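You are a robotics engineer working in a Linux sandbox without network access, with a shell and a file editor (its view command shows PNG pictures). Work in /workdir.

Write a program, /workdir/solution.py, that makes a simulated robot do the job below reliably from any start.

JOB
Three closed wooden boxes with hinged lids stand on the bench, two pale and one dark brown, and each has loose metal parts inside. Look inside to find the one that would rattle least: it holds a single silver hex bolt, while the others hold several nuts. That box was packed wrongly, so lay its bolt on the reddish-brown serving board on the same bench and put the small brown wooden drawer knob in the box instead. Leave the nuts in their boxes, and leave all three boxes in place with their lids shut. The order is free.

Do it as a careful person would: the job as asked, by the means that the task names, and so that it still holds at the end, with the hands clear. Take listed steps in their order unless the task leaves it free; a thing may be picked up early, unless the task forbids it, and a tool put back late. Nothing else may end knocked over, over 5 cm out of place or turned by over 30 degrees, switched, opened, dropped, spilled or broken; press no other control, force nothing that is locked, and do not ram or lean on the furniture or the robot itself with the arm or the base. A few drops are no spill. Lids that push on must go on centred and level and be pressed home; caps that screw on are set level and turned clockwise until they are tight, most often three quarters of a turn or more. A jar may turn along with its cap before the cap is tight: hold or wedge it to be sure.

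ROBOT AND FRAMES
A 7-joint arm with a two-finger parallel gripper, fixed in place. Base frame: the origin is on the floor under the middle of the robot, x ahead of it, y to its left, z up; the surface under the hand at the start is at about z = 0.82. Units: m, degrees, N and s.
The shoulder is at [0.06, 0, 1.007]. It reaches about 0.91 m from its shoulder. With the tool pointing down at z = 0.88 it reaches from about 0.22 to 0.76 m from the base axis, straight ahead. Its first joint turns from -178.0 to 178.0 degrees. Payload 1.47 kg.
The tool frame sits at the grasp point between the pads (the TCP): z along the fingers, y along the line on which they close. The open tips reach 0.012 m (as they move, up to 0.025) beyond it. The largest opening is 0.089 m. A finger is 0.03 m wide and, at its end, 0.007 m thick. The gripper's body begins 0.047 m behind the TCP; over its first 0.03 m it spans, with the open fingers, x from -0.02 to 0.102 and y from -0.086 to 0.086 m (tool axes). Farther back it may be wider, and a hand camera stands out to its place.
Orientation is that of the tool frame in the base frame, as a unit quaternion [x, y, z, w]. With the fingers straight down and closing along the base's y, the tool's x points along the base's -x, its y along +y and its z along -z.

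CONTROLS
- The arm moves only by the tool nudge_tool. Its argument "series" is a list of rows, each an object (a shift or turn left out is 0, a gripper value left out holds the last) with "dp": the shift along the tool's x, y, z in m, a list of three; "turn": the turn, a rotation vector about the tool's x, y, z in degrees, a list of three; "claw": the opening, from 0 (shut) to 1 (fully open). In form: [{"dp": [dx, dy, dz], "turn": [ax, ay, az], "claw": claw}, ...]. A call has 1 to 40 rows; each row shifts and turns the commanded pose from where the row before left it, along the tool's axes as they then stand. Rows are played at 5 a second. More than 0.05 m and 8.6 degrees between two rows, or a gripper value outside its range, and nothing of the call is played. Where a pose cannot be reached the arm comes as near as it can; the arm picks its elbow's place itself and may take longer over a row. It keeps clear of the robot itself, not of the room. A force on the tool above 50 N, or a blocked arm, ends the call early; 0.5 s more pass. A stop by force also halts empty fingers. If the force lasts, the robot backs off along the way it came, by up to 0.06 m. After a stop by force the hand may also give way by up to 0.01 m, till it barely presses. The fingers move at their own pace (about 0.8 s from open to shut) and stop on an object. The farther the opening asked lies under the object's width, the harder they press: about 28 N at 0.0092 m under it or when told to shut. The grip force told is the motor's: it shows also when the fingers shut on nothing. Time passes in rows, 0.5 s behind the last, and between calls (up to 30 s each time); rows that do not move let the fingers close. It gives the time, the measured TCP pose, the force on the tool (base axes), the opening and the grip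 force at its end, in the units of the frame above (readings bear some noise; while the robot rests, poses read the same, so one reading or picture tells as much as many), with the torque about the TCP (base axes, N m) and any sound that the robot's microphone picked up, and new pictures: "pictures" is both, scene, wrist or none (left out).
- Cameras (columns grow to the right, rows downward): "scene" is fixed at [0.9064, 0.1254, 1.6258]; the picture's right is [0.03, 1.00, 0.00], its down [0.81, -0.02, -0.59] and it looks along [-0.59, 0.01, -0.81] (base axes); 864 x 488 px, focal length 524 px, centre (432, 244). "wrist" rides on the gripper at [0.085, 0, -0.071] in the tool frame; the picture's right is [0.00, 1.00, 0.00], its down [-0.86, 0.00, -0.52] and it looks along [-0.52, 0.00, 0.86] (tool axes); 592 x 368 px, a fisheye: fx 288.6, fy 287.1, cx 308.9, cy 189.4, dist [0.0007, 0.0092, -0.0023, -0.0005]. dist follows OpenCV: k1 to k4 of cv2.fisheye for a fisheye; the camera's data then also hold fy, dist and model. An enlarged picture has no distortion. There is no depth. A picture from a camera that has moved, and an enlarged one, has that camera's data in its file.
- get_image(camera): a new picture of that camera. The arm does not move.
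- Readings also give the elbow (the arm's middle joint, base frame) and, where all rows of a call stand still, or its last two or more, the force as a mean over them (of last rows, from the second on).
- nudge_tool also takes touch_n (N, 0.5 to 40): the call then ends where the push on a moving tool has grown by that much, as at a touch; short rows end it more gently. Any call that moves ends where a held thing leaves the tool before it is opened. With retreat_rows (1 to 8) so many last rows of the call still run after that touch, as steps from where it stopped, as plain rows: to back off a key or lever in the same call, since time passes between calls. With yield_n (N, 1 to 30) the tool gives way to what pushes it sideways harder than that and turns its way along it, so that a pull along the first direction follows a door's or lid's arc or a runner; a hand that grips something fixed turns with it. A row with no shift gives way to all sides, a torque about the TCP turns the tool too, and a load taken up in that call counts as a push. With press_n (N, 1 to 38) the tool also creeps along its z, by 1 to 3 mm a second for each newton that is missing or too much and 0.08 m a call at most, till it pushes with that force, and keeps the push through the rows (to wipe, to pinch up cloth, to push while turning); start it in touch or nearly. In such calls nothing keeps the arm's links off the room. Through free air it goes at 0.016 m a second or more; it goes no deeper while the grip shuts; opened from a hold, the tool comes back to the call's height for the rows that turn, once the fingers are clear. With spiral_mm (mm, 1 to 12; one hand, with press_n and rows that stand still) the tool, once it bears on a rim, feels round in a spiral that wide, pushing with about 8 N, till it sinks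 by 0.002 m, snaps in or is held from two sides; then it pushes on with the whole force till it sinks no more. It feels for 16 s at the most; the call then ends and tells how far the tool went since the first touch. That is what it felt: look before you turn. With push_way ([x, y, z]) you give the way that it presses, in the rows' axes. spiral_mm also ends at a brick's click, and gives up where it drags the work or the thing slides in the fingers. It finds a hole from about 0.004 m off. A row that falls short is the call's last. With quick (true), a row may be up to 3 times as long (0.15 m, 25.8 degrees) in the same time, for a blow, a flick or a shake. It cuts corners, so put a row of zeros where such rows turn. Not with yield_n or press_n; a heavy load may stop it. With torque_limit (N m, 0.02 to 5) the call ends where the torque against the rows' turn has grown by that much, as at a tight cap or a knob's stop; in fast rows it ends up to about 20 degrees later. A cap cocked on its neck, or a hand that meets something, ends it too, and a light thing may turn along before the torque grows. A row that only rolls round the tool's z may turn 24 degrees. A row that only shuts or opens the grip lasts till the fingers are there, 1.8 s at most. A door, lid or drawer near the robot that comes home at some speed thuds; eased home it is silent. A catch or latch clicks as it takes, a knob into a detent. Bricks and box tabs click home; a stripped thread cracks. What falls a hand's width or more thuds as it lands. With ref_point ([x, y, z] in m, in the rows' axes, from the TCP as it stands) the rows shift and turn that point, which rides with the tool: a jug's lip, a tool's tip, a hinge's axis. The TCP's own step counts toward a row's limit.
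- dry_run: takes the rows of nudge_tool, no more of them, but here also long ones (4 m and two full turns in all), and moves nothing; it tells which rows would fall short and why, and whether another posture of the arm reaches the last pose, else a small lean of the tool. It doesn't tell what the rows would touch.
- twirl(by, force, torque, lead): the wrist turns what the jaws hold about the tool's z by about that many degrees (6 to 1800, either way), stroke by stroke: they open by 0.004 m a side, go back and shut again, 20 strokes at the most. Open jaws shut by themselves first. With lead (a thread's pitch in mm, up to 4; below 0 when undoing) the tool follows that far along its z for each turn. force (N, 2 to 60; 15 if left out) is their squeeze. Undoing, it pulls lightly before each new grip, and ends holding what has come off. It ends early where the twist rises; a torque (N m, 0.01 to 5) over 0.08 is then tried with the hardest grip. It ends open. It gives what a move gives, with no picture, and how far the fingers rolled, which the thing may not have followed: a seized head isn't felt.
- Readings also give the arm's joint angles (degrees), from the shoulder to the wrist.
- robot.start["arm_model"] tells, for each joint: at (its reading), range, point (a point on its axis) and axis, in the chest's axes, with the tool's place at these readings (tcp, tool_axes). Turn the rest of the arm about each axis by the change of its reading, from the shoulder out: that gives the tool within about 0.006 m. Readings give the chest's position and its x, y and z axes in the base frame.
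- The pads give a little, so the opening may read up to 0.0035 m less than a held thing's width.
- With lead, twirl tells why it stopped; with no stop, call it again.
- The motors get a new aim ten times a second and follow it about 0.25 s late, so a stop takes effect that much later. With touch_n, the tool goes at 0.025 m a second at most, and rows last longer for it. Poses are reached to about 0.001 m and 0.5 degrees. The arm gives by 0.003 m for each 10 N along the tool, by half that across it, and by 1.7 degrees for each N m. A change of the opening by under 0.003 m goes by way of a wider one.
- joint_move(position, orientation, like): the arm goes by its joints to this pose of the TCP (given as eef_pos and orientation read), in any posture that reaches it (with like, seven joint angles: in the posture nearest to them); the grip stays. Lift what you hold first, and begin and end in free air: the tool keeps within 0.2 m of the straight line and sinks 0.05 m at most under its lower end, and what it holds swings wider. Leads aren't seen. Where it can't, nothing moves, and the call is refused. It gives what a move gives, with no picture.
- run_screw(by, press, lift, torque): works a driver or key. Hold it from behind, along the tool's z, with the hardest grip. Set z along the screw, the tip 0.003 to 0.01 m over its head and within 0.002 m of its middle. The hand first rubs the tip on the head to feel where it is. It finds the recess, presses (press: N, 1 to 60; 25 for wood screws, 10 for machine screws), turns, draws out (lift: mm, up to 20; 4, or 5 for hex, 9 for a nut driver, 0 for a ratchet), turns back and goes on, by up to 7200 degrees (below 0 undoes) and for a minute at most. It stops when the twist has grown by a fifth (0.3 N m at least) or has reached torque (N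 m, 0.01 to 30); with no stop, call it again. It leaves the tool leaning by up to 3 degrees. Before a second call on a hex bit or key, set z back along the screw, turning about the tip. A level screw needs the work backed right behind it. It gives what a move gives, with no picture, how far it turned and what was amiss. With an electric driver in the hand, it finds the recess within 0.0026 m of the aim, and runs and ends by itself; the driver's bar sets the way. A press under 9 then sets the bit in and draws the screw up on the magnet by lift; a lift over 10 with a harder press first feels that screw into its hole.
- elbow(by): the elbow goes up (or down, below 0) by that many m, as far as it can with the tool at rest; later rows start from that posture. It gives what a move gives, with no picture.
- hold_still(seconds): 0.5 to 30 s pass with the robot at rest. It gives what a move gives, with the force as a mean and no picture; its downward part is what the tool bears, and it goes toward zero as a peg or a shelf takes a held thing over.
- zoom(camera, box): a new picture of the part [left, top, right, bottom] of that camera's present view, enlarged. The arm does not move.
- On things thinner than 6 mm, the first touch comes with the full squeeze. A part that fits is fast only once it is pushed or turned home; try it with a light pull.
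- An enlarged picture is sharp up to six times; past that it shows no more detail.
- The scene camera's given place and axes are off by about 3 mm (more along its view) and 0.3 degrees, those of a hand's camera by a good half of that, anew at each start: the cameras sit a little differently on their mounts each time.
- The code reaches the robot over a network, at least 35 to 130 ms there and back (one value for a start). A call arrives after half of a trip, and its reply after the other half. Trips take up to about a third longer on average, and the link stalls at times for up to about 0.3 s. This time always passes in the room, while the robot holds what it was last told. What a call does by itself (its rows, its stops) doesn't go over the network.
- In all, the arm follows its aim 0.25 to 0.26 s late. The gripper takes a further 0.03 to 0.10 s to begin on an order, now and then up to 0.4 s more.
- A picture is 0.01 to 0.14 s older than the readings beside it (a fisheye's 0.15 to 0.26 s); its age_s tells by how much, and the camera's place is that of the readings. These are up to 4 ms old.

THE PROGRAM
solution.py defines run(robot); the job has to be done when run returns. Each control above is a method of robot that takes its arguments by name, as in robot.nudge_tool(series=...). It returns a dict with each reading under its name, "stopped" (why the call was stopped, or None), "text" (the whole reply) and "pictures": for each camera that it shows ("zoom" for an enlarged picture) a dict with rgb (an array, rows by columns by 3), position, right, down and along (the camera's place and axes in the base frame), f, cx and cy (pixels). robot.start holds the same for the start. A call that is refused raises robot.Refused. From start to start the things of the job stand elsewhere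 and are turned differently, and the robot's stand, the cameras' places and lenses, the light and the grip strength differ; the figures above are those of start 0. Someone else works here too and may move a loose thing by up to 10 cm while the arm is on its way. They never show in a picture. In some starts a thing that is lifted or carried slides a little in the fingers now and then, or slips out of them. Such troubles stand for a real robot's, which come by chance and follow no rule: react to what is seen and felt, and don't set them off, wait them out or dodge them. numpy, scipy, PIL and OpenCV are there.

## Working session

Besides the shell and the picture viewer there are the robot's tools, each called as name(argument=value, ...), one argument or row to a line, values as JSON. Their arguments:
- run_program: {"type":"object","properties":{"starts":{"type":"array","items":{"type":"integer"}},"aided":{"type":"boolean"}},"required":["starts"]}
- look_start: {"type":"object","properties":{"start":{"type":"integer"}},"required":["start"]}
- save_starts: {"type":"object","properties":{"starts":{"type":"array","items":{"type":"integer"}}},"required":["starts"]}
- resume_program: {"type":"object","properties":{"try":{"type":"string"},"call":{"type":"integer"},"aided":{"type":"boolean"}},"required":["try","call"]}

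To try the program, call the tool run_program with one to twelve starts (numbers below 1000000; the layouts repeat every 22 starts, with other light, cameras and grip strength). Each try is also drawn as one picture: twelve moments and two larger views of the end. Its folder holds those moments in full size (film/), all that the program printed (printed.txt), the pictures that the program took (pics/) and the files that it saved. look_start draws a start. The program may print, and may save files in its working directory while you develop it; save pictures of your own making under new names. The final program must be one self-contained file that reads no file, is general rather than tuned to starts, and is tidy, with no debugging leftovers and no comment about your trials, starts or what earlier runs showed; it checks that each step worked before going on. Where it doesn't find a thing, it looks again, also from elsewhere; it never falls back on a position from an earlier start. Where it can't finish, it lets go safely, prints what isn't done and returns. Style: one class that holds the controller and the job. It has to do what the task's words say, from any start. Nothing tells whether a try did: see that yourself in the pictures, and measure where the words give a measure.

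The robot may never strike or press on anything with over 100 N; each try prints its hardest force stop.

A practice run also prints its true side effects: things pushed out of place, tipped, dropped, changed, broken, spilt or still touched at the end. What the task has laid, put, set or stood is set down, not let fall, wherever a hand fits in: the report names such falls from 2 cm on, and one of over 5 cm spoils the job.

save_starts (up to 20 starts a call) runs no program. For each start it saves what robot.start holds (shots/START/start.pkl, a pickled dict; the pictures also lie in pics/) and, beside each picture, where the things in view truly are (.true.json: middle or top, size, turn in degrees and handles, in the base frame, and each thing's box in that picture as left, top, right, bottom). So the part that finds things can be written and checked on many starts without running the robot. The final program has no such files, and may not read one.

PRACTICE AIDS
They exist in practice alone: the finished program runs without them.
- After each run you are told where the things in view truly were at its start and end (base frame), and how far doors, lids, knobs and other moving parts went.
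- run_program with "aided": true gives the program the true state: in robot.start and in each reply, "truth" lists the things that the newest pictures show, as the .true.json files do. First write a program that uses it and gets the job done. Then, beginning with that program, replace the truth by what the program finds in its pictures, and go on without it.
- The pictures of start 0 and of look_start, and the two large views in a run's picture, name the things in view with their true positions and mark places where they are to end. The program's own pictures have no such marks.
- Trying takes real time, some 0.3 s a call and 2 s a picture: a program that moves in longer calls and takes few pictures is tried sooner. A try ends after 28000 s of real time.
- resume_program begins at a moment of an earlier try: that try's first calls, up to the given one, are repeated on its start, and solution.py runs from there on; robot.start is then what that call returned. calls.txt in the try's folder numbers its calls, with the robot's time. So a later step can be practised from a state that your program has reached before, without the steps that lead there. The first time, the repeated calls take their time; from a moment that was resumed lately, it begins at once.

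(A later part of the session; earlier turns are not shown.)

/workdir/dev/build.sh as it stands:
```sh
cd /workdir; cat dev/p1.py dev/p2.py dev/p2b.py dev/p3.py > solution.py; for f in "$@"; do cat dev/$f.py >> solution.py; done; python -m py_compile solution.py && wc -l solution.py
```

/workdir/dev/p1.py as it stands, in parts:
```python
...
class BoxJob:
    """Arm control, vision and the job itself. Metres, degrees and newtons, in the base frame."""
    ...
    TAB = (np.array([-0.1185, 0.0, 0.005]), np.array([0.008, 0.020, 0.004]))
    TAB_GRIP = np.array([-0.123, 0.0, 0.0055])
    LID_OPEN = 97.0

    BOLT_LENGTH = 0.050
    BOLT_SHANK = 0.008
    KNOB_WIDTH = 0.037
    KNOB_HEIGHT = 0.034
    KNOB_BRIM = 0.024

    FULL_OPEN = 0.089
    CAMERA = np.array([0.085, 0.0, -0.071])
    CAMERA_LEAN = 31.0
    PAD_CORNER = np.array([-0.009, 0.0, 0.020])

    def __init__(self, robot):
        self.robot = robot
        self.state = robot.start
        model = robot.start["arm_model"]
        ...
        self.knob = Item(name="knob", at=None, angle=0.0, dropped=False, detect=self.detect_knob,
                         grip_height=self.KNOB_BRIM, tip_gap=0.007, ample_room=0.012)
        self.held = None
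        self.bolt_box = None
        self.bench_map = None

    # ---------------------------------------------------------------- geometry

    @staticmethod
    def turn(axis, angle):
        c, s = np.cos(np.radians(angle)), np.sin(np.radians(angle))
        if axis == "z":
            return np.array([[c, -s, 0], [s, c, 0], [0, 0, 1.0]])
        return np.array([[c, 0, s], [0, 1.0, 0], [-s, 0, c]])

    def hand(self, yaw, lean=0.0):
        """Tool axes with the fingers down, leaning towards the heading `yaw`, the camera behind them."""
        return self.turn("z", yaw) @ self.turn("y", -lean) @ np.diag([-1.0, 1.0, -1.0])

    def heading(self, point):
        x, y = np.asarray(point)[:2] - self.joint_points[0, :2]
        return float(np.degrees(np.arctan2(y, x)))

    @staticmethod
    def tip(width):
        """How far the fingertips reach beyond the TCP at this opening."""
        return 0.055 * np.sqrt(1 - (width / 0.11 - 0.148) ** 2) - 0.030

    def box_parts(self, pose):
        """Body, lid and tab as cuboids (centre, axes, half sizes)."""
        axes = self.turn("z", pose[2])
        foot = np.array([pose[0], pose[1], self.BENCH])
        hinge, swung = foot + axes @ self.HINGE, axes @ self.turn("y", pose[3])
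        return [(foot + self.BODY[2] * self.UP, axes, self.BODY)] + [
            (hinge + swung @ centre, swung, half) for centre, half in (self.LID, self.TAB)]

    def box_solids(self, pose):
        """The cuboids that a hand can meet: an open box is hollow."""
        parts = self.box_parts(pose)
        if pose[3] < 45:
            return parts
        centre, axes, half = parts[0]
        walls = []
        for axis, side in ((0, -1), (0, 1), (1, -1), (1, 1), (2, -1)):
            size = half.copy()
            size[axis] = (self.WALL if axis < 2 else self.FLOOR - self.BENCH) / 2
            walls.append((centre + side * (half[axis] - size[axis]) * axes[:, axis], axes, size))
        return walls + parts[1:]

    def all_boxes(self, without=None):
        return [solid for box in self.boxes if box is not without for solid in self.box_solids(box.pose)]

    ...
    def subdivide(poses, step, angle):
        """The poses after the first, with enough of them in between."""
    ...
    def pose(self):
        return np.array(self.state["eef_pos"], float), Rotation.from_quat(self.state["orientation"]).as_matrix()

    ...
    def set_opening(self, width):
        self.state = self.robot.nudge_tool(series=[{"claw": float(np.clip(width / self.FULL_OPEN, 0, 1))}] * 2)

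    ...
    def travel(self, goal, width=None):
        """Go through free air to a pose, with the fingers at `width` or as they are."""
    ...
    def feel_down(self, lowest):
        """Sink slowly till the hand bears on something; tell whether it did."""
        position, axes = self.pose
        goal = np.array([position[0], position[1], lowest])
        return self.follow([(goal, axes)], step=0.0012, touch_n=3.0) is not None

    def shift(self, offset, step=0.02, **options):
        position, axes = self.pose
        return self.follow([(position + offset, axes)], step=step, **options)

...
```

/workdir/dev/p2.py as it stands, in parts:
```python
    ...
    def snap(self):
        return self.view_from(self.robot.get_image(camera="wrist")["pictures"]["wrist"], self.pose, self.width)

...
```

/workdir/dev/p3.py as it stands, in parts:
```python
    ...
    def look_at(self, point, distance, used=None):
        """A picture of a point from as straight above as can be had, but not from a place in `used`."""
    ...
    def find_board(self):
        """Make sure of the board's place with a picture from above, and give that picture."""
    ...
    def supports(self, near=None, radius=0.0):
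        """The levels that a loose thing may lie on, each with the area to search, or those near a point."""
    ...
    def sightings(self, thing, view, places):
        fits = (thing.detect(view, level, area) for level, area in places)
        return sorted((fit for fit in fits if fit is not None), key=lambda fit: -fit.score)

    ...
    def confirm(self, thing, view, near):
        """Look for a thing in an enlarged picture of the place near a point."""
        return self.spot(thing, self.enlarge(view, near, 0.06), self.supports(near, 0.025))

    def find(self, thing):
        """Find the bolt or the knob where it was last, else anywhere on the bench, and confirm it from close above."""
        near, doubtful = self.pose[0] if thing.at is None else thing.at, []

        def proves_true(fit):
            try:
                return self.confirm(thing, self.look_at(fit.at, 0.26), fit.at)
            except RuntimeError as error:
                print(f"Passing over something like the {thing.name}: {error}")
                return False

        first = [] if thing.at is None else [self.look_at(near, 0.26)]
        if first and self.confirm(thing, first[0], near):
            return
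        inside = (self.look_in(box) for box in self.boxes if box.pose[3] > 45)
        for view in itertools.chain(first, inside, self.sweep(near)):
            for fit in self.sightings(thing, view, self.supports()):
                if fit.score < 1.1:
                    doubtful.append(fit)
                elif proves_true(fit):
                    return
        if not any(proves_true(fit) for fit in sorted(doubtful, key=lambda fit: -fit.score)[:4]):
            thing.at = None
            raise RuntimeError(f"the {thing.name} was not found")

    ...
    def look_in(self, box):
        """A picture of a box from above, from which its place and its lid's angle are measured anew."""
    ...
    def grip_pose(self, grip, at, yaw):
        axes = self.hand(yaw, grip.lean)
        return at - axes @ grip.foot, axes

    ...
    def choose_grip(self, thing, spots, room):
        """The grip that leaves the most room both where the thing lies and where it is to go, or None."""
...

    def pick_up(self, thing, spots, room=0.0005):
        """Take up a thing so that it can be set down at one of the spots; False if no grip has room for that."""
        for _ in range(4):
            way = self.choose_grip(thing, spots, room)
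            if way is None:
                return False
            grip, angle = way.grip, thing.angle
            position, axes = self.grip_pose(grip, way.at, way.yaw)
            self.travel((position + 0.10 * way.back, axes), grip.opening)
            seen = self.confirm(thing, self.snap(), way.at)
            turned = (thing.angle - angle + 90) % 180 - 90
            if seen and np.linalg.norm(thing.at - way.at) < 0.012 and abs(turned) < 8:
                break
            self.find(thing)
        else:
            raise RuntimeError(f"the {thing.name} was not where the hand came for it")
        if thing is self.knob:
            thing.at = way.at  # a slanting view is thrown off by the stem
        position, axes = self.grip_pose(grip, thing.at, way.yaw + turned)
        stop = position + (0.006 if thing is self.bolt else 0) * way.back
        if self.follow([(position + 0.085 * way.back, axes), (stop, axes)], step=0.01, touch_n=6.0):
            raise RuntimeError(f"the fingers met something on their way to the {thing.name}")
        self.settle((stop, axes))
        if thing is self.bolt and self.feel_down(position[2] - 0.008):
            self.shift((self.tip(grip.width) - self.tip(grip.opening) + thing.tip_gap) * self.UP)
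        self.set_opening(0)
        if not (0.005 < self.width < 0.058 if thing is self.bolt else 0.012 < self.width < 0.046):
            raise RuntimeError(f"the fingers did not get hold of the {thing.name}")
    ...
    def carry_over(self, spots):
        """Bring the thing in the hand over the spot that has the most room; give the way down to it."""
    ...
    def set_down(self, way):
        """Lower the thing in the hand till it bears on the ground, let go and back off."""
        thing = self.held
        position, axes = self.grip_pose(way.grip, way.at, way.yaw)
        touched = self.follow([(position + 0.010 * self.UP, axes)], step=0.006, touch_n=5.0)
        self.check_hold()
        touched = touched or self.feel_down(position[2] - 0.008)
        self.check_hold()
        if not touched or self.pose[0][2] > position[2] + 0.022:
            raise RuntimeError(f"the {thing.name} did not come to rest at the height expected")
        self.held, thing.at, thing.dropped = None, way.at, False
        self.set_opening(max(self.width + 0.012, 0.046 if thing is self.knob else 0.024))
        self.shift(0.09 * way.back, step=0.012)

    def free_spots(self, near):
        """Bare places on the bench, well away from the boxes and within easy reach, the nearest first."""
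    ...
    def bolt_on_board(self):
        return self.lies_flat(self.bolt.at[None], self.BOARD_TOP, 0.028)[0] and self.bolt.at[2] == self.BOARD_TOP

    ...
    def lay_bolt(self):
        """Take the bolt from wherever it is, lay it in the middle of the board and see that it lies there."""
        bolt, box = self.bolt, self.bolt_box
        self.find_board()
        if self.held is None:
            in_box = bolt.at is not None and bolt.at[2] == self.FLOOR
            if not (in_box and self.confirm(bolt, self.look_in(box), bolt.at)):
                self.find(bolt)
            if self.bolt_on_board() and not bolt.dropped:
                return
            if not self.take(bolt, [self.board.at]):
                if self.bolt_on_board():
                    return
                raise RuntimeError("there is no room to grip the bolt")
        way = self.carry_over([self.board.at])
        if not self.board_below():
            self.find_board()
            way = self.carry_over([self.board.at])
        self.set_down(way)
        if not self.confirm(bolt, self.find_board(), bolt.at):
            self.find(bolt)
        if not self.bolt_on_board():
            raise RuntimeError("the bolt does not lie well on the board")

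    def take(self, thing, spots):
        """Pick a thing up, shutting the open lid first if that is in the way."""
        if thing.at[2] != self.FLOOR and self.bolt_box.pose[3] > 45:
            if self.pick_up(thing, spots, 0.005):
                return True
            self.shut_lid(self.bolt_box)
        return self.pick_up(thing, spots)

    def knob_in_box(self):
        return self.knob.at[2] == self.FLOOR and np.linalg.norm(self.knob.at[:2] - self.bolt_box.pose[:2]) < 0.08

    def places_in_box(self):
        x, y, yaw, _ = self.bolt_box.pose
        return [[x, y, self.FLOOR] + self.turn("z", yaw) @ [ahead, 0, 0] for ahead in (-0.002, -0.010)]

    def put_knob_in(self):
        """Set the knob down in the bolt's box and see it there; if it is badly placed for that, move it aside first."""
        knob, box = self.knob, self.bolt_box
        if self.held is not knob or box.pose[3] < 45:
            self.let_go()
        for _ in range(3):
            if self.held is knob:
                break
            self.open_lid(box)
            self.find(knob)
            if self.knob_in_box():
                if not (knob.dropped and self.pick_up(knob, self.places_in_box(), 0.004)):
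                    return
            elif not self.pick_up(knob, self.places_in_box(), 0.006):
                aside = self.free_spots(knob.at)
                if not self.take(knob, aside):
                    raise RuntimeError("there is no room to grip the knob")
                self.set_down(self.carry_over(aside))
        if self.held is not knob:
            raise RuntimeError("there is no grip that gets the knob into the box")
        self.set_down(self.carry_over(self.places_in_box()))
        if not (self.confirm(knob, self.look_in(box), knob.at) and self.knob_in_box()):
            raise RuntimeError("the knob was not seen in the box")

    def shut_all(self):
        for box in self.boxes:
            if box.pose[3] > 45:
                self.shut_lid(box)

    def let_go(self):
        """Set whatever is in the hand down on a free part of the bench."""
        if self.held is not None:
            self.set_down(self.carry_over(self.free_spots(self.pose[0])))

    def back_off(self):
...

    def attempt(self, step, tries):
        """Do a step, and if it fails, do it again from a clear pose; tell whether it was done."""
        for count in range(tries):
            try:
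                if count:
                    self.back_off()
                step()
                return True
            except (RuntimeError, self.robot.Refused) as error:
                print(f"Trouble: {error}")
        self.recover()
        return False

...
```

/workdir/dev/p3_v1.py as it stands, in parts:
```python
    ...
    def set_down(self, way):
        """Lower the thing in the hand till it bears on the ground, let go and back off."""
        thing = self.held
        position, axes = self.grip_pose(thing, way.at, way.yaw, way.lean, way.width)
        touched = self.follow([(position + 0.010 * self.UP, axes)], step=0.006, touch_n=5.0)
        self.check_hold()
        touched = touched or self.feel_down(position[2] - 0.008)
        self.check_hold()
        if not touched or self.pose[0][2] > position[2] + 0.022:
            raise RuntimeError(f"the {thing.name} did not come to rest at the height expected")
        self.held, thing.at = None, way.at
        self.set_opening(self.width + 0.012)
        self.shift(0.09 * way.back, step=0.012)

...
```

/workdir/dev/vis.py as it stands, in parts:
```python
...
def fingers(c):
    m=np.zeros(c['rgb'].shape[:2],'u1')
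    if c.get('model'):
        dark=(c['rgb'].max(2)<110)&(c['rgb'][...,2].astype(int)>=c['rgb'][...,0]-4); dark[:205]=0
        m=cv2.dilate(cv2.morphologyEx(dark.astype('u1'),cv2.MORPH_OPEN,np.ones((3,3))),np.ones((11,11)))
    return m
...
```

View /workdir/view/show.png

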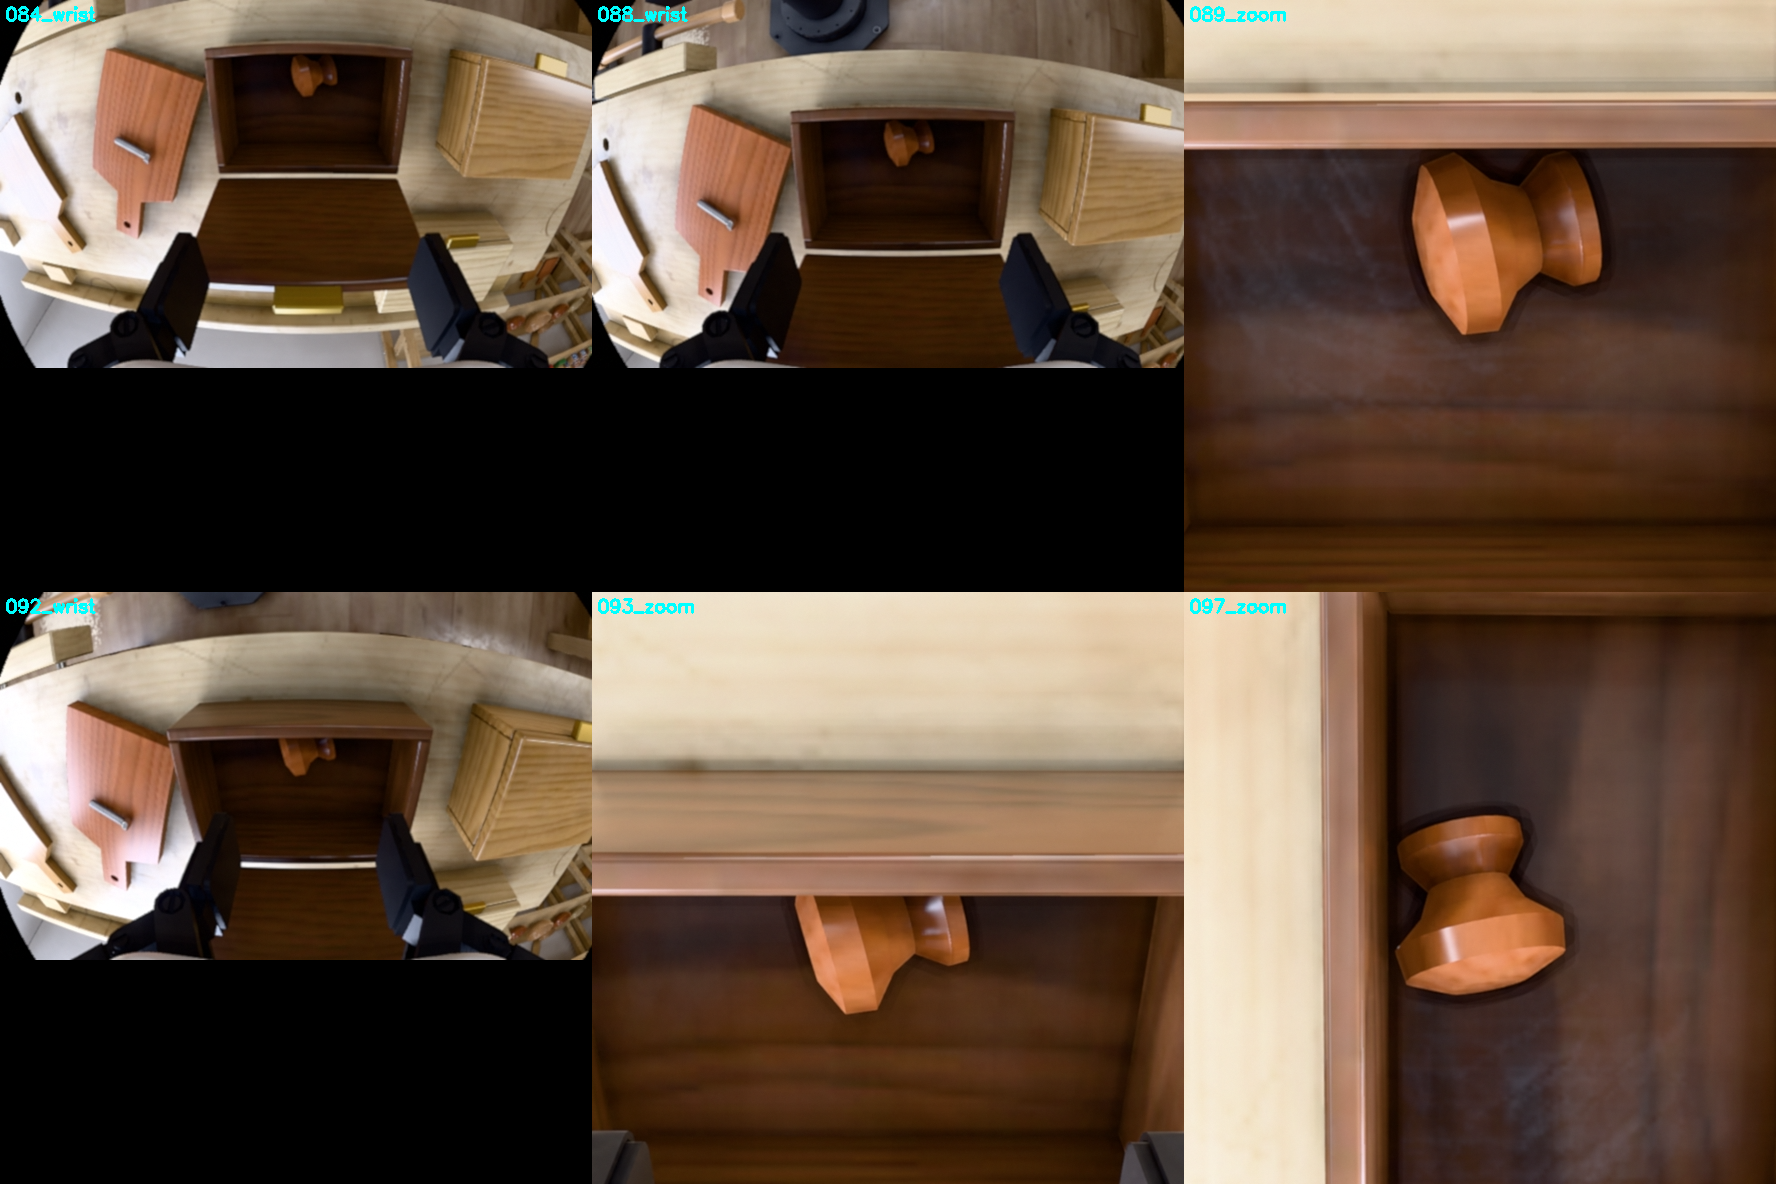

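```bash
cd /workdir
for d in runs/01[2-5]_*; do echo -n "$d: "; grep set_opening $d/trace.txt | awk '{for(i=1;i<=NF;i++) if($i ~ /^w=/){split(substr($i,3),a,"/"); if (a[2]>15) printf "%s@%s ", $i, $1}}'; echo; done
```

```text
runs/012_start0: w=0.0504/27.5@51.6 w=0.0377/28.4@96.5 
runs/012_start3: w=0.0504/28.3@54.2 w=0.0/22.5@108.5 w=0.0365/27.6@162.2 w=0.0371/28.3@206.4 
runs/012_start5: w=0.0502/23.6@57.5 w=0.0377/23.5@133.7 w=0.0366/23.8@182.1 w=0.0373/23.5@276.3 w=0.04/23.6@325.0 
runs/013_start11: w=0.0504/27.5@55.6 w=0.0375/28.5@100.9 
runs/013_start12: w=0.0505/27.4@57.7 w=0.0369/28.2@91.9 
runs/013_start13: w=0.0503/24.9@54.6 w=0.0364/24.8@97.9 
runs/013_start6: w=0.0503/25.4@58.2 w=0.0365/26.3@99.0 
runs/013_start7: w=0.0502/27.2@54.8 w=0.0/20.2@93.7 w=0.0375/27.9@128.0 
runs/013_start8: w=0.0505/27.8@55.9 w=0.0002/22.3@89.1 w=0.0358/27.7@116.7 
runs/014_start45: w=0.0504/28.0@55.1 w=0.0375/28.1@106.9 
runs/014_start46: w=0.0503/27.3@64.2 w=0.0356/27.5@110.6 
runs/014_start48: w=0.0505/25.4@59.5 w=0.0371/26.0@120.5 
runs/014_start53: w=0.0505/24.6@67.4 w=0.0001/18.5@118.1 w=0.0359/24.7@199.6 w=0.0378/24.9@247.8 
runs/014_start54: w=0.0503/27.6@64.2 w=0.0375/27.7@114.8 
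runs/014_start58: w=0.0506/27.5@67.3 w=0.0377/27.4@121.1 
runs/014_start59: w=0.0503/27.2@48.6 w=0.0362/27.6@102.2 
runs/015_start60: w=0.0504/27.6@55.4 w=0.0/20.8@107.6 w=0.0368/27.9@151.9 
runs/015_start61: w=0.0505/27.4@56.4 w=0.0364/27.6@105.1 w=0.0001/22.5@117.2 
runs/015_start62: w=0.0502/27.5@61.5 w=0.0377/27.4@132.6 w=0.0374/27.6@178.7 
runs/015_start63: w=0.0504/27.6@54.1 w=0.0378/28.2@95.5 
runs/015_start64: w=0.0502/27.8@54.6 w=0.0362/28.1@122.8 w=0.0/23.0@127.3 w=0.0411/28.1@163.9 
runs/015_start65: w=0.0504/27.0@60.5 w=0.037/28.2@101.2 
```

```bash
cd /workdir && cp dev/p3.py dev/p3_v2.py && cp dev/p1.py dev/p1_v2.py && python - <<'E'
import re
p='dev/p3.py'; s=open(p).read()
def rep(a,b):
    global s
    assert s.count(a)==1,(s.count(a),a)
    s=s.replace(a,b)

rep('''    def pick_up(self, thing, spots, room=0.0005):
        """Take up a thing so that it can be set down at one of the spots; False if no grip has room for that."""
        for _ in range(4):
            way = self.choose_grip(thing, spots, room)
            if way is None:
                return False
            grip, angle = way.grip, thing.angle
            position, axes = self.grip_pose(grip, way.at, way.yaw)
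            self.travel((position + 0.10 * way.back, axes), grip.opening)
            seen = self.confirm(thing, self.snap(), way.at)
            turned = (thing.angle - angle + 90) % 180 - 90
            if seen and np.linalg.norm(thing.at - way.at) < 0.012 and abs(turned) < 8:
                break
            self.find(thing)
        else:
            raise RuntimeError(f"the {thing.name} was not where the hand came for it")
        if thing is self.knob:
            thing.at = way.at  # a slanting view is thrown off by the stem
        position, axes = self.grip_pose(grip, thing.at, way.yaw + turned)
''','''    def hover(self, thing, spots, room):
        """Bring the open hand over a thing and see that it is still there; give the way down, or None."""
        steady = False
        for _ in range(4):
            way = self.choose_grip(thing, spots, room)
            if way is None:
                return None
            angle, (position, axes) = thing.angle, self.grip_pose(way.grip, way.at, way.yaw)
            self.travel((position + 0.10 * way.back, axes), way.grip.opening)
            if steady:
                return way
            seen = self.confirm(thing, self.snap(), way.at)
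            turned = (thing.angle - angle + 90) % 180 - 90
            if seen and np.linalg.norm(thing.at - way.at) < 0.012 and abs(turned) < 8:
                if thing is self.bolt:  # the knob's stem throws a slanting view off
                    way.at, way.yaw = thing.at, way.yaw + turned
                return way
            self.find(thing)
            steady = np.linalg.norm(thing.at - way.at) < 0.006
        raise RuntimeError(f"the {thing.name} was not where the hand came for it")

    def pick_up(self, thing, spots, room=0.0005):
        """Take up a thing so that it can be set down at one of the spots; False if no grip has room for that."""
        way = self.hover(thing, spots, room)
        if way is None:
            return False
        grip, (position, axes) = way.grip, self.grip_pose(way.grip, way.at, way.yaw)
''')

rep('''        bolt, box = self.bolt, self.bolt_box
        self.find_board()
        if self.held is None:
            in_box = bolt.at is not None and bolt.at[2] == self.FLOOR
            if not (in_box and self.confirm(bolt, self.look_in(box), bolt.at)):
                self.find(bolt)
            if self.bolt_on_board() and not bolt.dropped:
                return
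            if not self.take(bolt, [self.board.at]):
                if self.bolt_on_board():
                    return
                raise RuntimeError("there is no room to grip the bolt")
''','''        bolt, view = self.bolt, self.find_board()
        if self.held is None:
            if bolt.at is not None and bolt.at[2] == self.FLOOR:
                view = self.look_in(self.bolt_box)
            if bolt.at is None or not self.confirm(bolt, view, bolt.at):
                self.find(bolt)
            fell, bolt.dropped = bolt.dropped, False
            if self.bolt_on_board() and not fell:
                return
            if not self.take(bolt, [self.board.at]):
                raise RuntimeError("there is no room to grip the bolt")
''')
rep('''            self.find(knob)
            if self.knob_in_box():
                if not (knob.dropped and self.pick_up(knob, self.places_in_box(), 0.004)):
''','''            self.find(knob)
            fell, knob.dropped = knob.dropped, False
            if self.knob_in_box():
                if not (fell and self.pick_up(knob, self.places_in_box(), 0.004)):
''')
rep("self.held, thing.at, thing.dropped = None, way.at, False","self.held, thing.at = None, way.at")
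rep('''    def let_go(self):
        """Set whatever is in the hand down on a free part of the bench."""
        if self.held is not None:
            self.set_down(self.carry_over(self.free_spots(self.pose[0])))
''','''    def review(self):
        """See that the knob is not outside its shut box and the bolt still on the board, and put it right if not."""
        view = self.look_at(np.array([*self.bolt_box.pose[:2], self.BENCH]), 0.34)
        strayed = any(fit.score > self.SURE for fit in self.sightings(self.knob, view, self.supports()))
        if strayed or self.held is self.knob or not self.knob_in_box():
            self.put_knob_in()
        self.lay_bolt()
        self.shut_all()

    def let_go(self):
        """Set whatever is in the hand down on a free part of the bench."""
        if self.held is not None:
            self.set_down(self.carry_over(self.free_spots(self.pose[0])))

    def let_go_here(self):
        """Lower whatever is still in the hand onto what is under it."""
        if self.held is not None:
            self.feel_down(self.BENCH)
            self.held = None
            self.set_opening(self.width + 0.014)
            self.shift(0.09 * self.UP)
''')
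rep("if fit.score < 1.1:","if fit.score < self.SURE:")
rep('''        return self.knob.at[2] == self.FLOOR and np.linalg.norm(self.knob.at[:2] - self.bolt_box.pose[:2]) < 0.08''',
'''        at = self.knob.at
        return at is not None and at[2] == self.FLOOR and np.linalg.norm(at[:2] - self.bolt_box.pose[:2]) < 0.08''')
i=s.index("    def attempt(self, step, tries):")
s=s[:i]+'''    @staticmethod
    def succeeds(step):
        try:
            step()
        except Exception as error:
            print(f"Trouble: {error}")
            return False
        return True

    def attempt(self, step, tries):
        """Do a step, and if it fails, do it again from a clear pose; give up with empty fingers."""
        for _ in range(tries):
            if self.succeeds(step):
                return True
            self.succeeds(self.back_off)
        if not self.succeeds(self.let_go):
            self.succeeds(self.let_go_here)
        return False

    def run(self):
        known = self.attempt(self.find_boxes, 2) and self.attempt(self.find_bolt_box, 4)
        done = {"finding the box with the bolt": known,
                "laying the bolt on the board": known and self.attempt(self.lay_bolt, 6),
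                "putting the knob in the box": known and self.attempt(self.put_knob_in, 6),
                "shutting the lids": self.attempt(self.shut_all, 4)}
        if all(done.values()):
            done["confirming the result"] = self.attempt(self.review, 4)
            done["shutting the lids"] = self.attempt(self.shut_all, 2)
        done["getting the hand clear"] = self.attempt(self.withdraw, 2)
        missing = [name for name, worked in done.items() if not worked]
        print("Not done: " + ", ".join(missing) + "." if missing else "The job is done.")


def run(robot):
    BoxJob(robot).run()
'''
s=s.replace('''        self.lay_bolt()
        self.shut_all()
''','''        self.lay_bolt()
''')
open(p,'w').write(s)
p='dev/p1.py'; s=open(p).read()
rep("    KNOB_BRIM = 0.024\n","    KNOB_BRIM = 0.024\n    SURE = 1.1  # a sighting that scores less is doubtful\n")
open(p,'w').write(s)
E
cat > dev/inject.py <<'E'


# ---- dev: emulate drops by opening the fingers on the way
import json
_PLAN = json.load(open('/workdir/dev/plan.json'))
def run(robot):
    import os, zlib
    J = BoxJob(robot)
    key = zlib.crc32(robot.start['pictures']['wrist']['rgb'].tobytes())
    rng = np.random.default_rng(key)
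    plan = {n: [rng.uniform(*r) for r in v] for n, v in _PLAN.get('drop', {}).items()}
    print('plan', plan)
    follow = J.follow
    def f(poses, step=0.035, width=None, **o):
        t = J.held
        if t is not None and step == 0.045 and plan.get(t.name):
            frac = plan[t.name].pop(0)
            track = [J.pose] + J.subdivide([J.pose] + list(poses), 0.01, 7.5)
            k = int(frac * (len(track) - 1))
            if k: follow(track[1:k + 1], step=step)
            a = track[min(k + 3, len(track) - 1)][0] - J.pose[0]
            J.state = robot.nudge_tool(series=[{'dp': (J.pose[1].T @ a / 2).tolist(), 'claw': min(1, (J.width + 0.02) / 0.089)}] * 2)
            print('dropped', t.name, np.round(J.pose[0], 3))
            J.set_opening(0)
            return 'dropped'
        return follow(poses, step, width, **o)
    J.follow = f
    if _PLAN.get('reverse'):
        fb = J.find_boxes
        def g():
            fb(); J.boxes.reverse()
        J.find_boxes = g
    J.run()
    print('t', J.state['t'], 'wall', round(time.time() - _T0))
E
echo '{"drop": {"bolt": [[0.0, 0.75]]}}' > dev/plan.json; sh dev/build.sh tail inject
```

```text
1390 solution.py
```

run_program(
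  starts=[0,3,6,11,13,21,45,59],
)

```text
start 0: the program ran to its end; ended at 180 s after 112 calls; force stops 0; side effects: none; picture: runs/016_start0/film.png
truly, at the start (base frame, m): hinged box lid middle [0.469, 0.27, 0.886], turned to -0.0 degrees (shut 0.0, open 100.0); serving board middle [0.475, 0.051, 0.828], turned -105.0 degrees; drawer knob middle [0.668, 0.183, 0.837], turned -103.0 degrees; hinged box middle [0.47, 0.27, 0.85], turned -90.0 degrees; third bench vice jaw middle [0.346, -0.06, 0.788], slid to 0.006 (shut 0.0, open 0.06); third bench vice handle middle [0.298, -0.06, 0.78], turned to 540.0 degrees (shut 0.0, open 5400.0); serving board middle [0.583, -0.16, 0.828], turned -71.0 degrees
truly, at the end (base frame, m): hinged box lid middle [0.467, 0.271, 0.886], turned to -0.0 degrees (shut 0.0, open 100.0); hex bolt middle [0.448, 0.061, 0.841], turned 115.0 degrees; serving board middle [0.475, 0.051, 0.828], turned -105.0 degrees; hinged box middle [0.469, 0.271, 0.85], turned -91.0 degrees; hinged box lid middle [0.469, 0.49, 0.886], turned to -0.0 degrees (shut 0.0, open 100.0); hinged box middle [0.47, 0.49, 0.85], turned -90.0 degrees; hinged box lid middle [0.669, 0.44, 0.886], turned to -0.0 degrees (shut 0.0, open 100.0); hinged box middle [0.67, 0.44, 0.85], turned -90.0 degrees
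truly, parts that move: hinged box lid turns from 0 (shut) to 100 (open) degrees: -0 at the start, -0 to 97.3 on the way, -0 at the end; third bench vice jaw slides from 0 (shut) to 60 (open) mm: 6 at the start, 6 to 6 on the way, 6 at the end; third bench vice handle turns from 0 (shut) to 5400 (open) degrees: 540 at the start, 540 to 540 on the way, 540 at the end; hinged box lid turns from 0 (shut) to 100 (open) degrees: -0 at the start, -0 to -0 on the way, -0 at the end; hinged box lid turns from 0 (shut) to 100 (open) degrees: -0 at the start, -0 to -0 on the way, -0 at the end; hinged box lid turns from 0 (shut) to 100 (open) degrees: -0 at the start, -0 to -0 on the way, -0 at the end; hinged box lid turns from 0 (shut) to 100 (open) degrees: 97.3 at the start, 97.1 to 97.3 on the way, 97.3 at the end; hinged box lid turns from 0 (shut) to 100 (open) degrees: 97.1 at the start, 97.1 to 97.1 on the way, 97.1 at the end
plan {'bolt': [0.20555917081055788]}
dropped bolt [0.46  0.196 0.937]
Trouble: the bolt slipped out of the fingers
Trouble: there is no room to grip the bolt
The job is done.
t 179.5 wall 741

start 3: the program ran to its end; ended at 256 s after 129 calls; force stops 0; side effects: none; picture: runs/016_start3/film.png
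truly, at the start (base frame, m): hinged box lid middle [0.419, 0.27, 0.886], turned to -0.0 degrees (shut 0.0, open 100.0); serving board middle [0.574, 0.086, 0.828], turned 80.0 degrees; drawer knob middle [0.537, 0.306, 0.837], turned 13.0 degrees; serving board middle [0.533, -0.16, 0.828], turned -71.0 degrees; third bench vice jaw middle [0.296, -0.06, 0.788], slid to 0.006 (shut 0.0, open 0.06); third bench vice handle middle [0.248, -0.06, 0.78], turned to 540.0 degrees (shut 0.0, open 5400.0)
truly, at the end (base frame, m): hinged box lid middle [0.423, 0.271, 0.886], turned to -0.0 degrees (shut 0.0, open 100.0); hex bolt middle [0.597, 0.083, 0.841], turned -180.0 degrees; serving board middle [0.578, 0.085, 0.828], turned 81.0 degrees; hinged box middle [0.424, 0.271, 0.85], turned -88.0 degrees; hinged box lid middle [0.419, 0.49, 0.886], turned to -0.0 degrees (shut 0.0, open 100.0); hinged box lid middle [0.619, 0.44, 0.886], turned to -0.0 degrees (shut 0.0, open 100.0); hinged box middle [0.42, 0.49, 0.85], turned -90.0 degrees; hinged box middle [0.62, 0.44, 0.85], turned -90.0 degrees
truly, parts that move: hinged box lid turns from 0 (shut) to 100 (open) degrees: -0 at the start, -0 to -0 on the way, -0 at the end; third bench vice jaw slides from 0 (shut) to 60 (open) mm: 6 at the start, 6 to 6 on the way, 6 at the end; third bench vice handle turns from 0 (shut) to 5400 (open) degrees: 540 at the start, 540 to 540 on the way, 540 at the end; hinged box lid turns from 0 (shut) to 100 (open) degrees: -0 at the start, -0 to -0 on the way, -0 at the end; hinged box lid turns from 0 (shut) to 100 (open) degrees: -0 at the start, -0 to -0 on the way, -0 at the end; hinged box lid turns from 0 (shut) to 100 (open) degrees: -0 at the start, -0 to -0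 on the way, -0 at the end; hinged box lid turns from 0 (shut) to 100 (open) degrees: 97.5 at the start, -0 to 97.7 on the way, -0 at the end; hinged box lid turns from 0 (shut) to 100 (open) degrees: 97.6 at the start, 97.6 to 97.6 on the way, 97.6 at the end
plan {'bolt': [0.4281793113578438]}
dropped bolt [0.438 0.111 0.927]
Trouble: the bolt slipped out of the fingers
The job is done.
t 256.2 wall 863

start 6: the program ran to its end; ended at 349 s after 230 calls; force stops 0; side effects: none; picture: runs/016_start6/film.png
truly, at the start (base frame, m): hinged box lid middle [0.469, 0.22, 0.886], turned to -0.0 degrees (shut 0.0, open 100.0); serving board middle [0.595, 0.011, 0.828], turned -60.0 degrees; drawer knob middle [0.592, 0.203, 0.837], turned -67.0 degrees; third bench vice jaw middle [0.346, -0.11, 0.788], slid to 0.006 (shut 0.0, open 0.06); third bench vice handle middle [0.298, -0.11, 0.78], turned to 540.0 degrees (shut 0.0, open 5400.0); serving board middle [0.583, -0.21, 0.828], turned -71.0 degrees
truly, at the end (base frame, m): hinged box lid middle [0.473, 0.222, 0.886], turned to -0.0 degrees (shut 0.0, open 100.0); hex bolt middle [0.573, 0.002, 0.841], turned -130.0 degrees; serving board middle [0.595, 0.011, 0.828], turned -60.0 degrees; hinged box middle [0.475, 0.222, 0.85], turned -89.0 degrees; hinged box lid middle [0.469, 0.44, 0.886], turned to -0.0 degrees (shut 0.0, open 100.0); hinged box middle [0.47, 0.44, 0.85], turned -90.0 degrees; hinged box lid middle [0.669, 0.39, 0.886], turned to -0.0 degrees (shut 0.0, open 100.0); hinged box middle [0.67, 0.39, 0.85], turned -90.0 degrees
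truly, parts that move: hinged box lid turns from 0 (shut) to 100 (open) degrees: -0 at the start, -0 to 96.4 on the way, -0 at the end; third bench vice jaw slides from 0 (shut) to 60 (open) mm: 6 at the start, 6 to 6 on the way, 6 at the end; third bench vice handle turns from 0 (shut) to 5400 (open) degrees: 540 at the start, 540 to 540 on the way, 540 at the end; hinged box lid turns from 0 (shut) to 100 (open) degrees: -0 at the start, -0 to -0 on the way, -0 at the end; hinged box lid turns from 0 (shut) to 100 (open) degrees: -0 at the start, -0 to -0 on the way, -0 at the end; hinged box lid turns from 0 (shut) to 100 (open) degrees: -0 at the start, -0 to -0 on the way, -0 at the end; hinged box lid turns from 0 (shut) to 100 (open) degrees: -0 at the start, -0 to -0 on the way, -0 at the end; hinged box lid turns from 0 (shut) to 100 (open) degrees: 95.1 at the start, 95 to 95.1 on the way, 95.1 at the end
plan {'bolt': [0.6543159759268744]}
dropped bolt [0.505 0.036 0.903]
Trouble: the bolt slipped out of the fingers
Trouble: the knob slipped out of the fingers
Trouble: the knob was not where the hand came for it
Trouble: the knob was not where the hand came for it
The job is done.
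t 348.8 wall 1054

start 11: the program ran to its end; ended at 328 s after 190 calls; force stops 0; side effects: bolt was dropped, not set down; hex bolt was let fall 8 cm into its place; picture: runs/016_start11/film.png
truly, at the start (base frame, m): hinged box lid middle [0.469, 0.27, 0.886], turned to -0.0 degrees (shut 0.0, open 100.0); serving board middle [0.66, 0.08, 0.828], turned 77.0 degrees; drawer knob middle [0.618, 0.281, 0.837], turned -60.0 degrees; serving board middle [0.583, -0.16, 0.828], turned -71.0 degrees; third bench vice jaw middle [0.346, -0.06, 0.788], slid to 0.006 (shut 0.0, open 0.06); third bench vice handle middle [0.298, -0.06, 0.78], turned to 540.0 degrees (shut 0.0, open 5400.0); offcut middle [0.46, -0.39, 0.838], turned -90.0 degrees; offcut middle [0.57, -0.39, 0.837], turned -90.0 degrees
truly, at the end (base frame, m): hinged box lid middle [0.477, 0.275, 0.886], turned to -0.0 degrees (shut 0.0, open 100.0); hex bolt middle [0.48, 0.256, 0.833], turned -103.0 degrees; serving board middle [0.66, 0.08, 0.828], turned 77.0 degrees; drawer knob middle [0.462, 0.27, 0.847], turned -104.0 degrees; hinged box top [0.479, 0.275, 0.828], turned -91.0 degrees; hinged box middle [0.479, 0.275, 0.85], turned -91.0 degrees; hinged box lid middle [0.469, 0.49, 0.886], turned to -0.0 degrees (shut 0.0, open 100.0); hinged box middle [0.47, 0.49, 0.85], turned -90.0 degrees; hinged box lid middle [0.669, 0.44, 0.886], turned to -0.0 degrees (shut 0.0, open 100.0); hinged box middle [0.67, 0.44, 0.85], turned -90.0 degrees
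truly, parts that move: hinged box lid turns from 0 (shut) to 100 (open) degrees: -0 at the start, -0 to -0 on the way, -0 at the end; third bench vice jaw slides from 0 (shut) to 60 (open) mm: 6 at the start, 6 to 6 on the way, 6 at the end; third bench vice handle turns from 0 (shut) to 5400 (open) degrees: 540 at the start, 540 to 540 on the way, 540 at the end; hinged box lid turns from 0 (shut) to 100 (open) degrees: -0 at the start, -0 to -0 on the way, -0 at the end; hinged box lid turns from 0 (shut) to 100 (open) degrees: -0 at the start, -0 to -0 on the way, -0 at the end; hinged box lid turns from 0 (shut) to 100 (open) degrees: -0 at the start, -0 to -0 on the way, -0 at the end; hinged box lid turns from 0 (shut) to 100 (open) degrees: -0 at the start, -0 to -0 on the way, -0 at the end; hinged box lid turns from 0 (shut) to 100 (open) degrees: 96.8 at the start, 96.7 to 96.8 on the way, 96.7 at the end
plan {'bolt': [0.025331588653093817]}
dropped bolt [0.477 0.235 0.932]
Trouble: the bolt slipped out of the fingers
Trouble: there is no room to grip the bolt
Trouble: there is no room to grip the bolt
Trouble: there is no room to grip the bolt
Trouble: there is no room to grip the bolt
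Trouble: there is no room to grip the bolt
Trouble: the fingers did not get hold of the knob
Trouble: the knob slipped out of the fingers
Not done: laying the bolt on the board.
t 328.0 wall 952

start 13: the program ran to its end; ended at 222 s after 127 calls; force stops 0; side effects: none; picture: runs/016_start13/film.png
truly, at the start (base frame, m): hinged box lid middle [0.419, 0.32, 0.886], turned to -0.0 degrees (shut 0.0, open 100.0); serving board middle [0.522, 0.117, 0.828], turned -75.0 degrees; drawer knob middle [0.552, 0.245, 0.837], turned 140.0 degrees
truly, at the end (base frame, m): hinged box lid middle [0.418, 0.323, 0.886], turned to -0.0 degrees (shut 0.0, open 100.0); hex bolt middle [0.497, 0.111, 0.841], turned -93.0 degrees; serving board middle [0.524, 0.114, 0.828], turned -73.0 degrees; hinged box middle [0.419, 0.323, 0.85], turned -91.0 degrees; hinged box lid middle [0.419, 0.54, 0.886], turned to -0.0 degrees (shut 0.0, open 100.0); hinged box lid middle [0.619, 0.49, 0.886], turned to -0.0 degrees (shut 0.0, open 100.0); hinged box middle [0.42, 0.54, 0.85], turned -90.0 degrees; third bench vice jaw middle [0.296, -0.01, 0.788], slid to 0.006 (shut 0.0, open 0.06); hinged box middle [0.62, 0.49, 0.85], turned -90.0 degrees
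truly, parts that move: hinged box lid turns from 0 (shut) to 100 (open) degrees: -0 at the start, -0 to 96.8 on the way, -0 at the end; hinged box lid turns from 0 (shut) to 100 (open) degrees: -0 at the start, -0 to -0 on the way, -0 at the end; hinged box lid turns from 0 (shut) to 100 (open) degrees: -0 at the start, -0 to -0 on the way, -0 at the end; hinged box lid turns from 0 (shut) to 100 (open) degrees: -0 at the start, -0 to -0 on the way, -0 at the end; third bench vice jaw slides from 0 (shut) to 60 (open) mm: 6 at the start, 6 to 6 on the way, 6 at the end; third bench vice handle turns from 0 (shut) to 5400 (open) degrees: 540 at the start, 540 to 540 on the way, 540 at the end; hinged box lid turns from 0 (shut) to 100 (open) degrees: 96.6 at the start, 96.6 to 96.8 on the way, 96.8 at the end; hinged box lid turns from 0 (shut) to 100 (open) degrees: 96.7 at the start, 96.7 to 96.7 on the way, 96.7 at the end
plan {'bolt': [0.6536062939713719]}
dropped bolt [0.454 0.151 0.921]
Trouble: the bolt slipped out of the fingers
The job is done.
t 221.5 wall 813

start 21: the program ran to its end; ended at 178 s after 105 calls; force stops 0; side effects: none; picture: runs/016_start21/film.png
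truly, at the start (base frame, m): hinged box lid middle [0.469, 0.22, 0.886], turned to -0.0 degrees (shut 0.0, open 100.0); serving board middle [0.573, 0.031, 0.828], turned -78.0 degrees; drawer knob middle [0.646, 0.153, 0.837], turned 43.0 degrees; third bench vice jaw middle [0.346, -0.11, 0.788], slid to 0.006 (shut 0.0, open 0.06)
truly, at the end (base frame, m): hinged box lid middle [0.471, 0.22, 0.886], turned to -0.0 degrees (shut 0.0, open 100.0); hex bolt middle [0.549, 0.028, 0.841], turned -119.0 degrees; serving board middle [0.573, 0.031, 0.828], turned -78.0 degrees; hinged box middle [0.473, 0.22, 0.85], turned -90.0 degrees; hinged box lid middle [0.469, 0.44, 0.886], turned to -0.0 degrees (shut 0.0, open 100.0); hinged box middle [0.47, 0.44, 0.85], turned -90.0 degrees; hinged box lid middle [0.669, 0.39, 0.886], turned to -0.0 degrees (shut 0.0, open 100.0); hinged box middle [0.67, 0.39, 0.85], turned -90.0 degrees
truly, parts that move: hinged box lid turns from 0 (shut) to 100 (open) degrees: -0 at the start, -0 to 97.2 on the way, 97.2 at the end; third bench vice jaw slides from 0 (shut) to 60 (open) mm: 6 at the start, 6 to 6 on the way, 6 at the end; hinged box lid turns from 0 (shut) to 100 (open) degrees: -0 at the start, -0 to -0 on the way, -0 at the end; hinged box lid turns from 0 (shut) to 100 (open) degrees: -0 at the start, -0 to -0 on the way, -0 at the end; hinged box lid turns from 0 (shut) to 100 (open) degrees: -0 at the start, -0 to -0 on the way, -0 at the end; third bench vice handle turns from 0 (shut) to 5400 (open) degrees: 540 at the start, 540 to 540 on the way, 540 at the end; hinged box lid turns from 0 (shut) to 100 (open) degrees: -0 at the start, -0 to -0 on the way, -0 at the end; hinged box lid turns from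 0 (shut) to 100 (open) degrees: 97.6 at the start, 97.3 to 97.6 on the way, 97.3 at the end
plan {'bolt': [0.6844159297337035]}
dropped bolt [0.492 0.046 0.922]
Trouble: the bolt slipped out of the fingers
The job is done.
t 177.7 wall 393

start 45: the program ran to its end; ended at 177 s after 107 calls; force stops 0; side effects: none; picture: runs/016_start45/film.png
truly, at the start (base frame, m): hinged box lid middle [0.468, 0.32, 0.886], turned to -0.0 degrees (shut 0.0, open 100.0); serving board middle [0.584, 0.089, 0.828], turned -105.0 degrees; drawer knob middle [0.596, 0.276, 0.837], turned -116.0 degrees; third bench vice jaw middle [0.346, -0.01, 0.788], slid to 0.006 (shut 0.0, open 0.06); serving board middle [0.583, -0.11, 0.828], turned -71.0 degrees; third bench vice handle middle [0.298, -0.01, 0.78], turned to 540.0 degrees (shut 0.0, open 5400.0); offcut middle [0.46, -0.34, 0.838], turned -90.0 degrees; offcut middle [0.57, -0.34, 0.837], turned -90.0 degrees
truly, at the end (base frame, m): hinged box lid middle [0.47, 0.323, 0.886], turned to -0.0 degrees (shut 0.0, open 100.0); hex bolt middle [0.561, 0.1, 0.841], turned -133.0 degrees; serving board middle [0.584, 0.089, 0.828], turned -105.0 degrees; hinged box middle [0.472, 0.323, 0.85], turned -89.0 degrees; hinged box lid middle [0.468, 0.54, 0.886], turned to -0.0 degrees (shut 0.0, open 100.0); third bench vice jaw middle [0.346, -0.01, 0.788], slid to 0.006 (shut 0.0, open 0.06); hinged box middle [0.47, 0.54, 0.85], turned -90.0 degrees; hinged box lid middle [0.668, 0.49, 0.886], turned to -0.0 degrees (shut 0.0, open 100.0); third bench vice handle middle [0.298, -0.01, 0.78], turned to 540.0 degrees (shut 0.0, open 5400.0)
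truly, parts that move: hinged box lid turns from 0 (shut) to 100 (open) degrees: -0 at the start, -0 to 97.2 on the way, 97.2 at the end; third bench vice jaw slides from 0 (shut) to 60 (open) mm: 6 at the start, 6 to 6 on the way, 6 at the end; third bench vice handle turns from 0 (shut) to 5400 (open) degrees: 540 at the start, 540 to 540 on the way, 540 at the end; hinged box lid turns from 0 (shut) to 100 (open) degrees: -0 at the start, -0 to -0 on the way, -0 at the end; hinged box lid turns from 0 (shut) to 100 (open) degrees: -0 at the start, -0 to -0 on the way, -0 at the end; hinged box lid turns from 0 (shut) to 100 (open) degrees: -0 at the start, -0 to -0 on the way, -0 at the end; hinged box lid turns from 0 (shut) to 100 (open) degrees: 97.3 at the start, 97.2 to 97.3 on the way, 97.3 at the end; hinged box lid turns from 0 (shut) to 100 (open) degrees: -0 at the start, -0 to -0 on the way, -0 at the end
plan {'bolt': [0.4911183181093255]}
dropped bolt [0.486 0.174 0.942]
Trouble: the bolt slipped out of the fingers
The job is done.
t 176.9 wall 734

start 59: the program ran to its end; ended at 205 s after 115 calls; force stops 0; side effects: none; picture: runs/016_start59/film.png
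truly, at the start (base frame, m): hinged box lid middle [0.419, 0.32, 0.886], turned to -0.0 degrees (shut 0.0, open 100.0); serving board middle [0.445, 0.106, 0.828], turned -82.0 degrees; drawer knob middle [0.669, 0.343, 0.837], turned -90.0 degrees; serving board middle [0.533, -0.11, 0.828], turned -71.0 degrees; third bench vice jaw middle [0.296, -0.01, 0.788], slid to 0.006 (shut 0.0, open 0.06); third bench vice handle middle [0.248, -0.01, 0.78], turned to 540.0 degrees (shut 0.0, open 5400.0); hinged box middle [0.42, 0.32, 0.85], turned -90.0 degrees
truly, at the end (base frame, m): hinged box lid middle [0.42, 0.331, 0.886], turned to -0.0 degrees (shut 0.0, open 100.0); hex bolt middle [0.409, 0.121, 0.841], turned 150.0 degrees; serving board middle [0.445, 0.105, 0.828], turned -83.0 degrees; hinged box middle [0.421, 0.331, 0.85], turned -90.0 degrees; hinged box lid middle [0.419, 0.54, 0.886], turned to -0.0 degrees (shut 0.0, open 100.0); hinged box lid middle [0.619, 0.49, 0.886], turned to -0.0 degrees (shut 0.0, open 100.0); hinged box middle [0.42, 0.54, 0.85], turned -90.0 degrees; third bench vice jaw middle [0.296, -0.01, 0.788], slid to 0.006 (shut 0.0, open 0.06); hinged box middle [0.62, 0.49, 0.85], turned -90.0 degrees
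truly, parts that move: hinged box lid turns from 0 (shut) to 100 (open) degrees: -0 at the start, -0 to 100 on the way, -0 at the end; third bench vice jaw slides from 0 (shut) to 60 (open) mm: 6 at the start, 6 to 6 on the way, 6 at the end; third bench vice handle turns from 0 (shut) to 5400 (open) degrees: 540 at the start, 540 to 540 on the way, 540 at the end; hinged box lid turns from 0 (shut) to 100 (open) degrees: -0 at the start, -0 to -0 on the way, -0 at the end; hinged box lid turns from 0 (shut) to 100 (open) degrees: -0 at the start, -0 to -0 on the way, -0 at the end; hinged box lid turns from 0 (shut) to 100 (open) degrees: -0 at the start, -0 to -0 on the way, -0 at the end; hinged box lid turns from 0 (shut) to 100 (open) degrees: 98.1 at the start, 97.9 to 98.1 on the way, 98.1 at the end; hinged box lid turns from 0 (shut) to 100 (open) degrees: 100 at the start, 100 to 100 on the way, 100 at the end
plan {'bolt': [0.41727446505540233]}
dropped bolt [0.42  0.208 0.942]
Trouble: the bolt slipped out of the fingers
Trouble: the bolt slipped out of the fingers
The job is done.
t 204.9 wall 760
```

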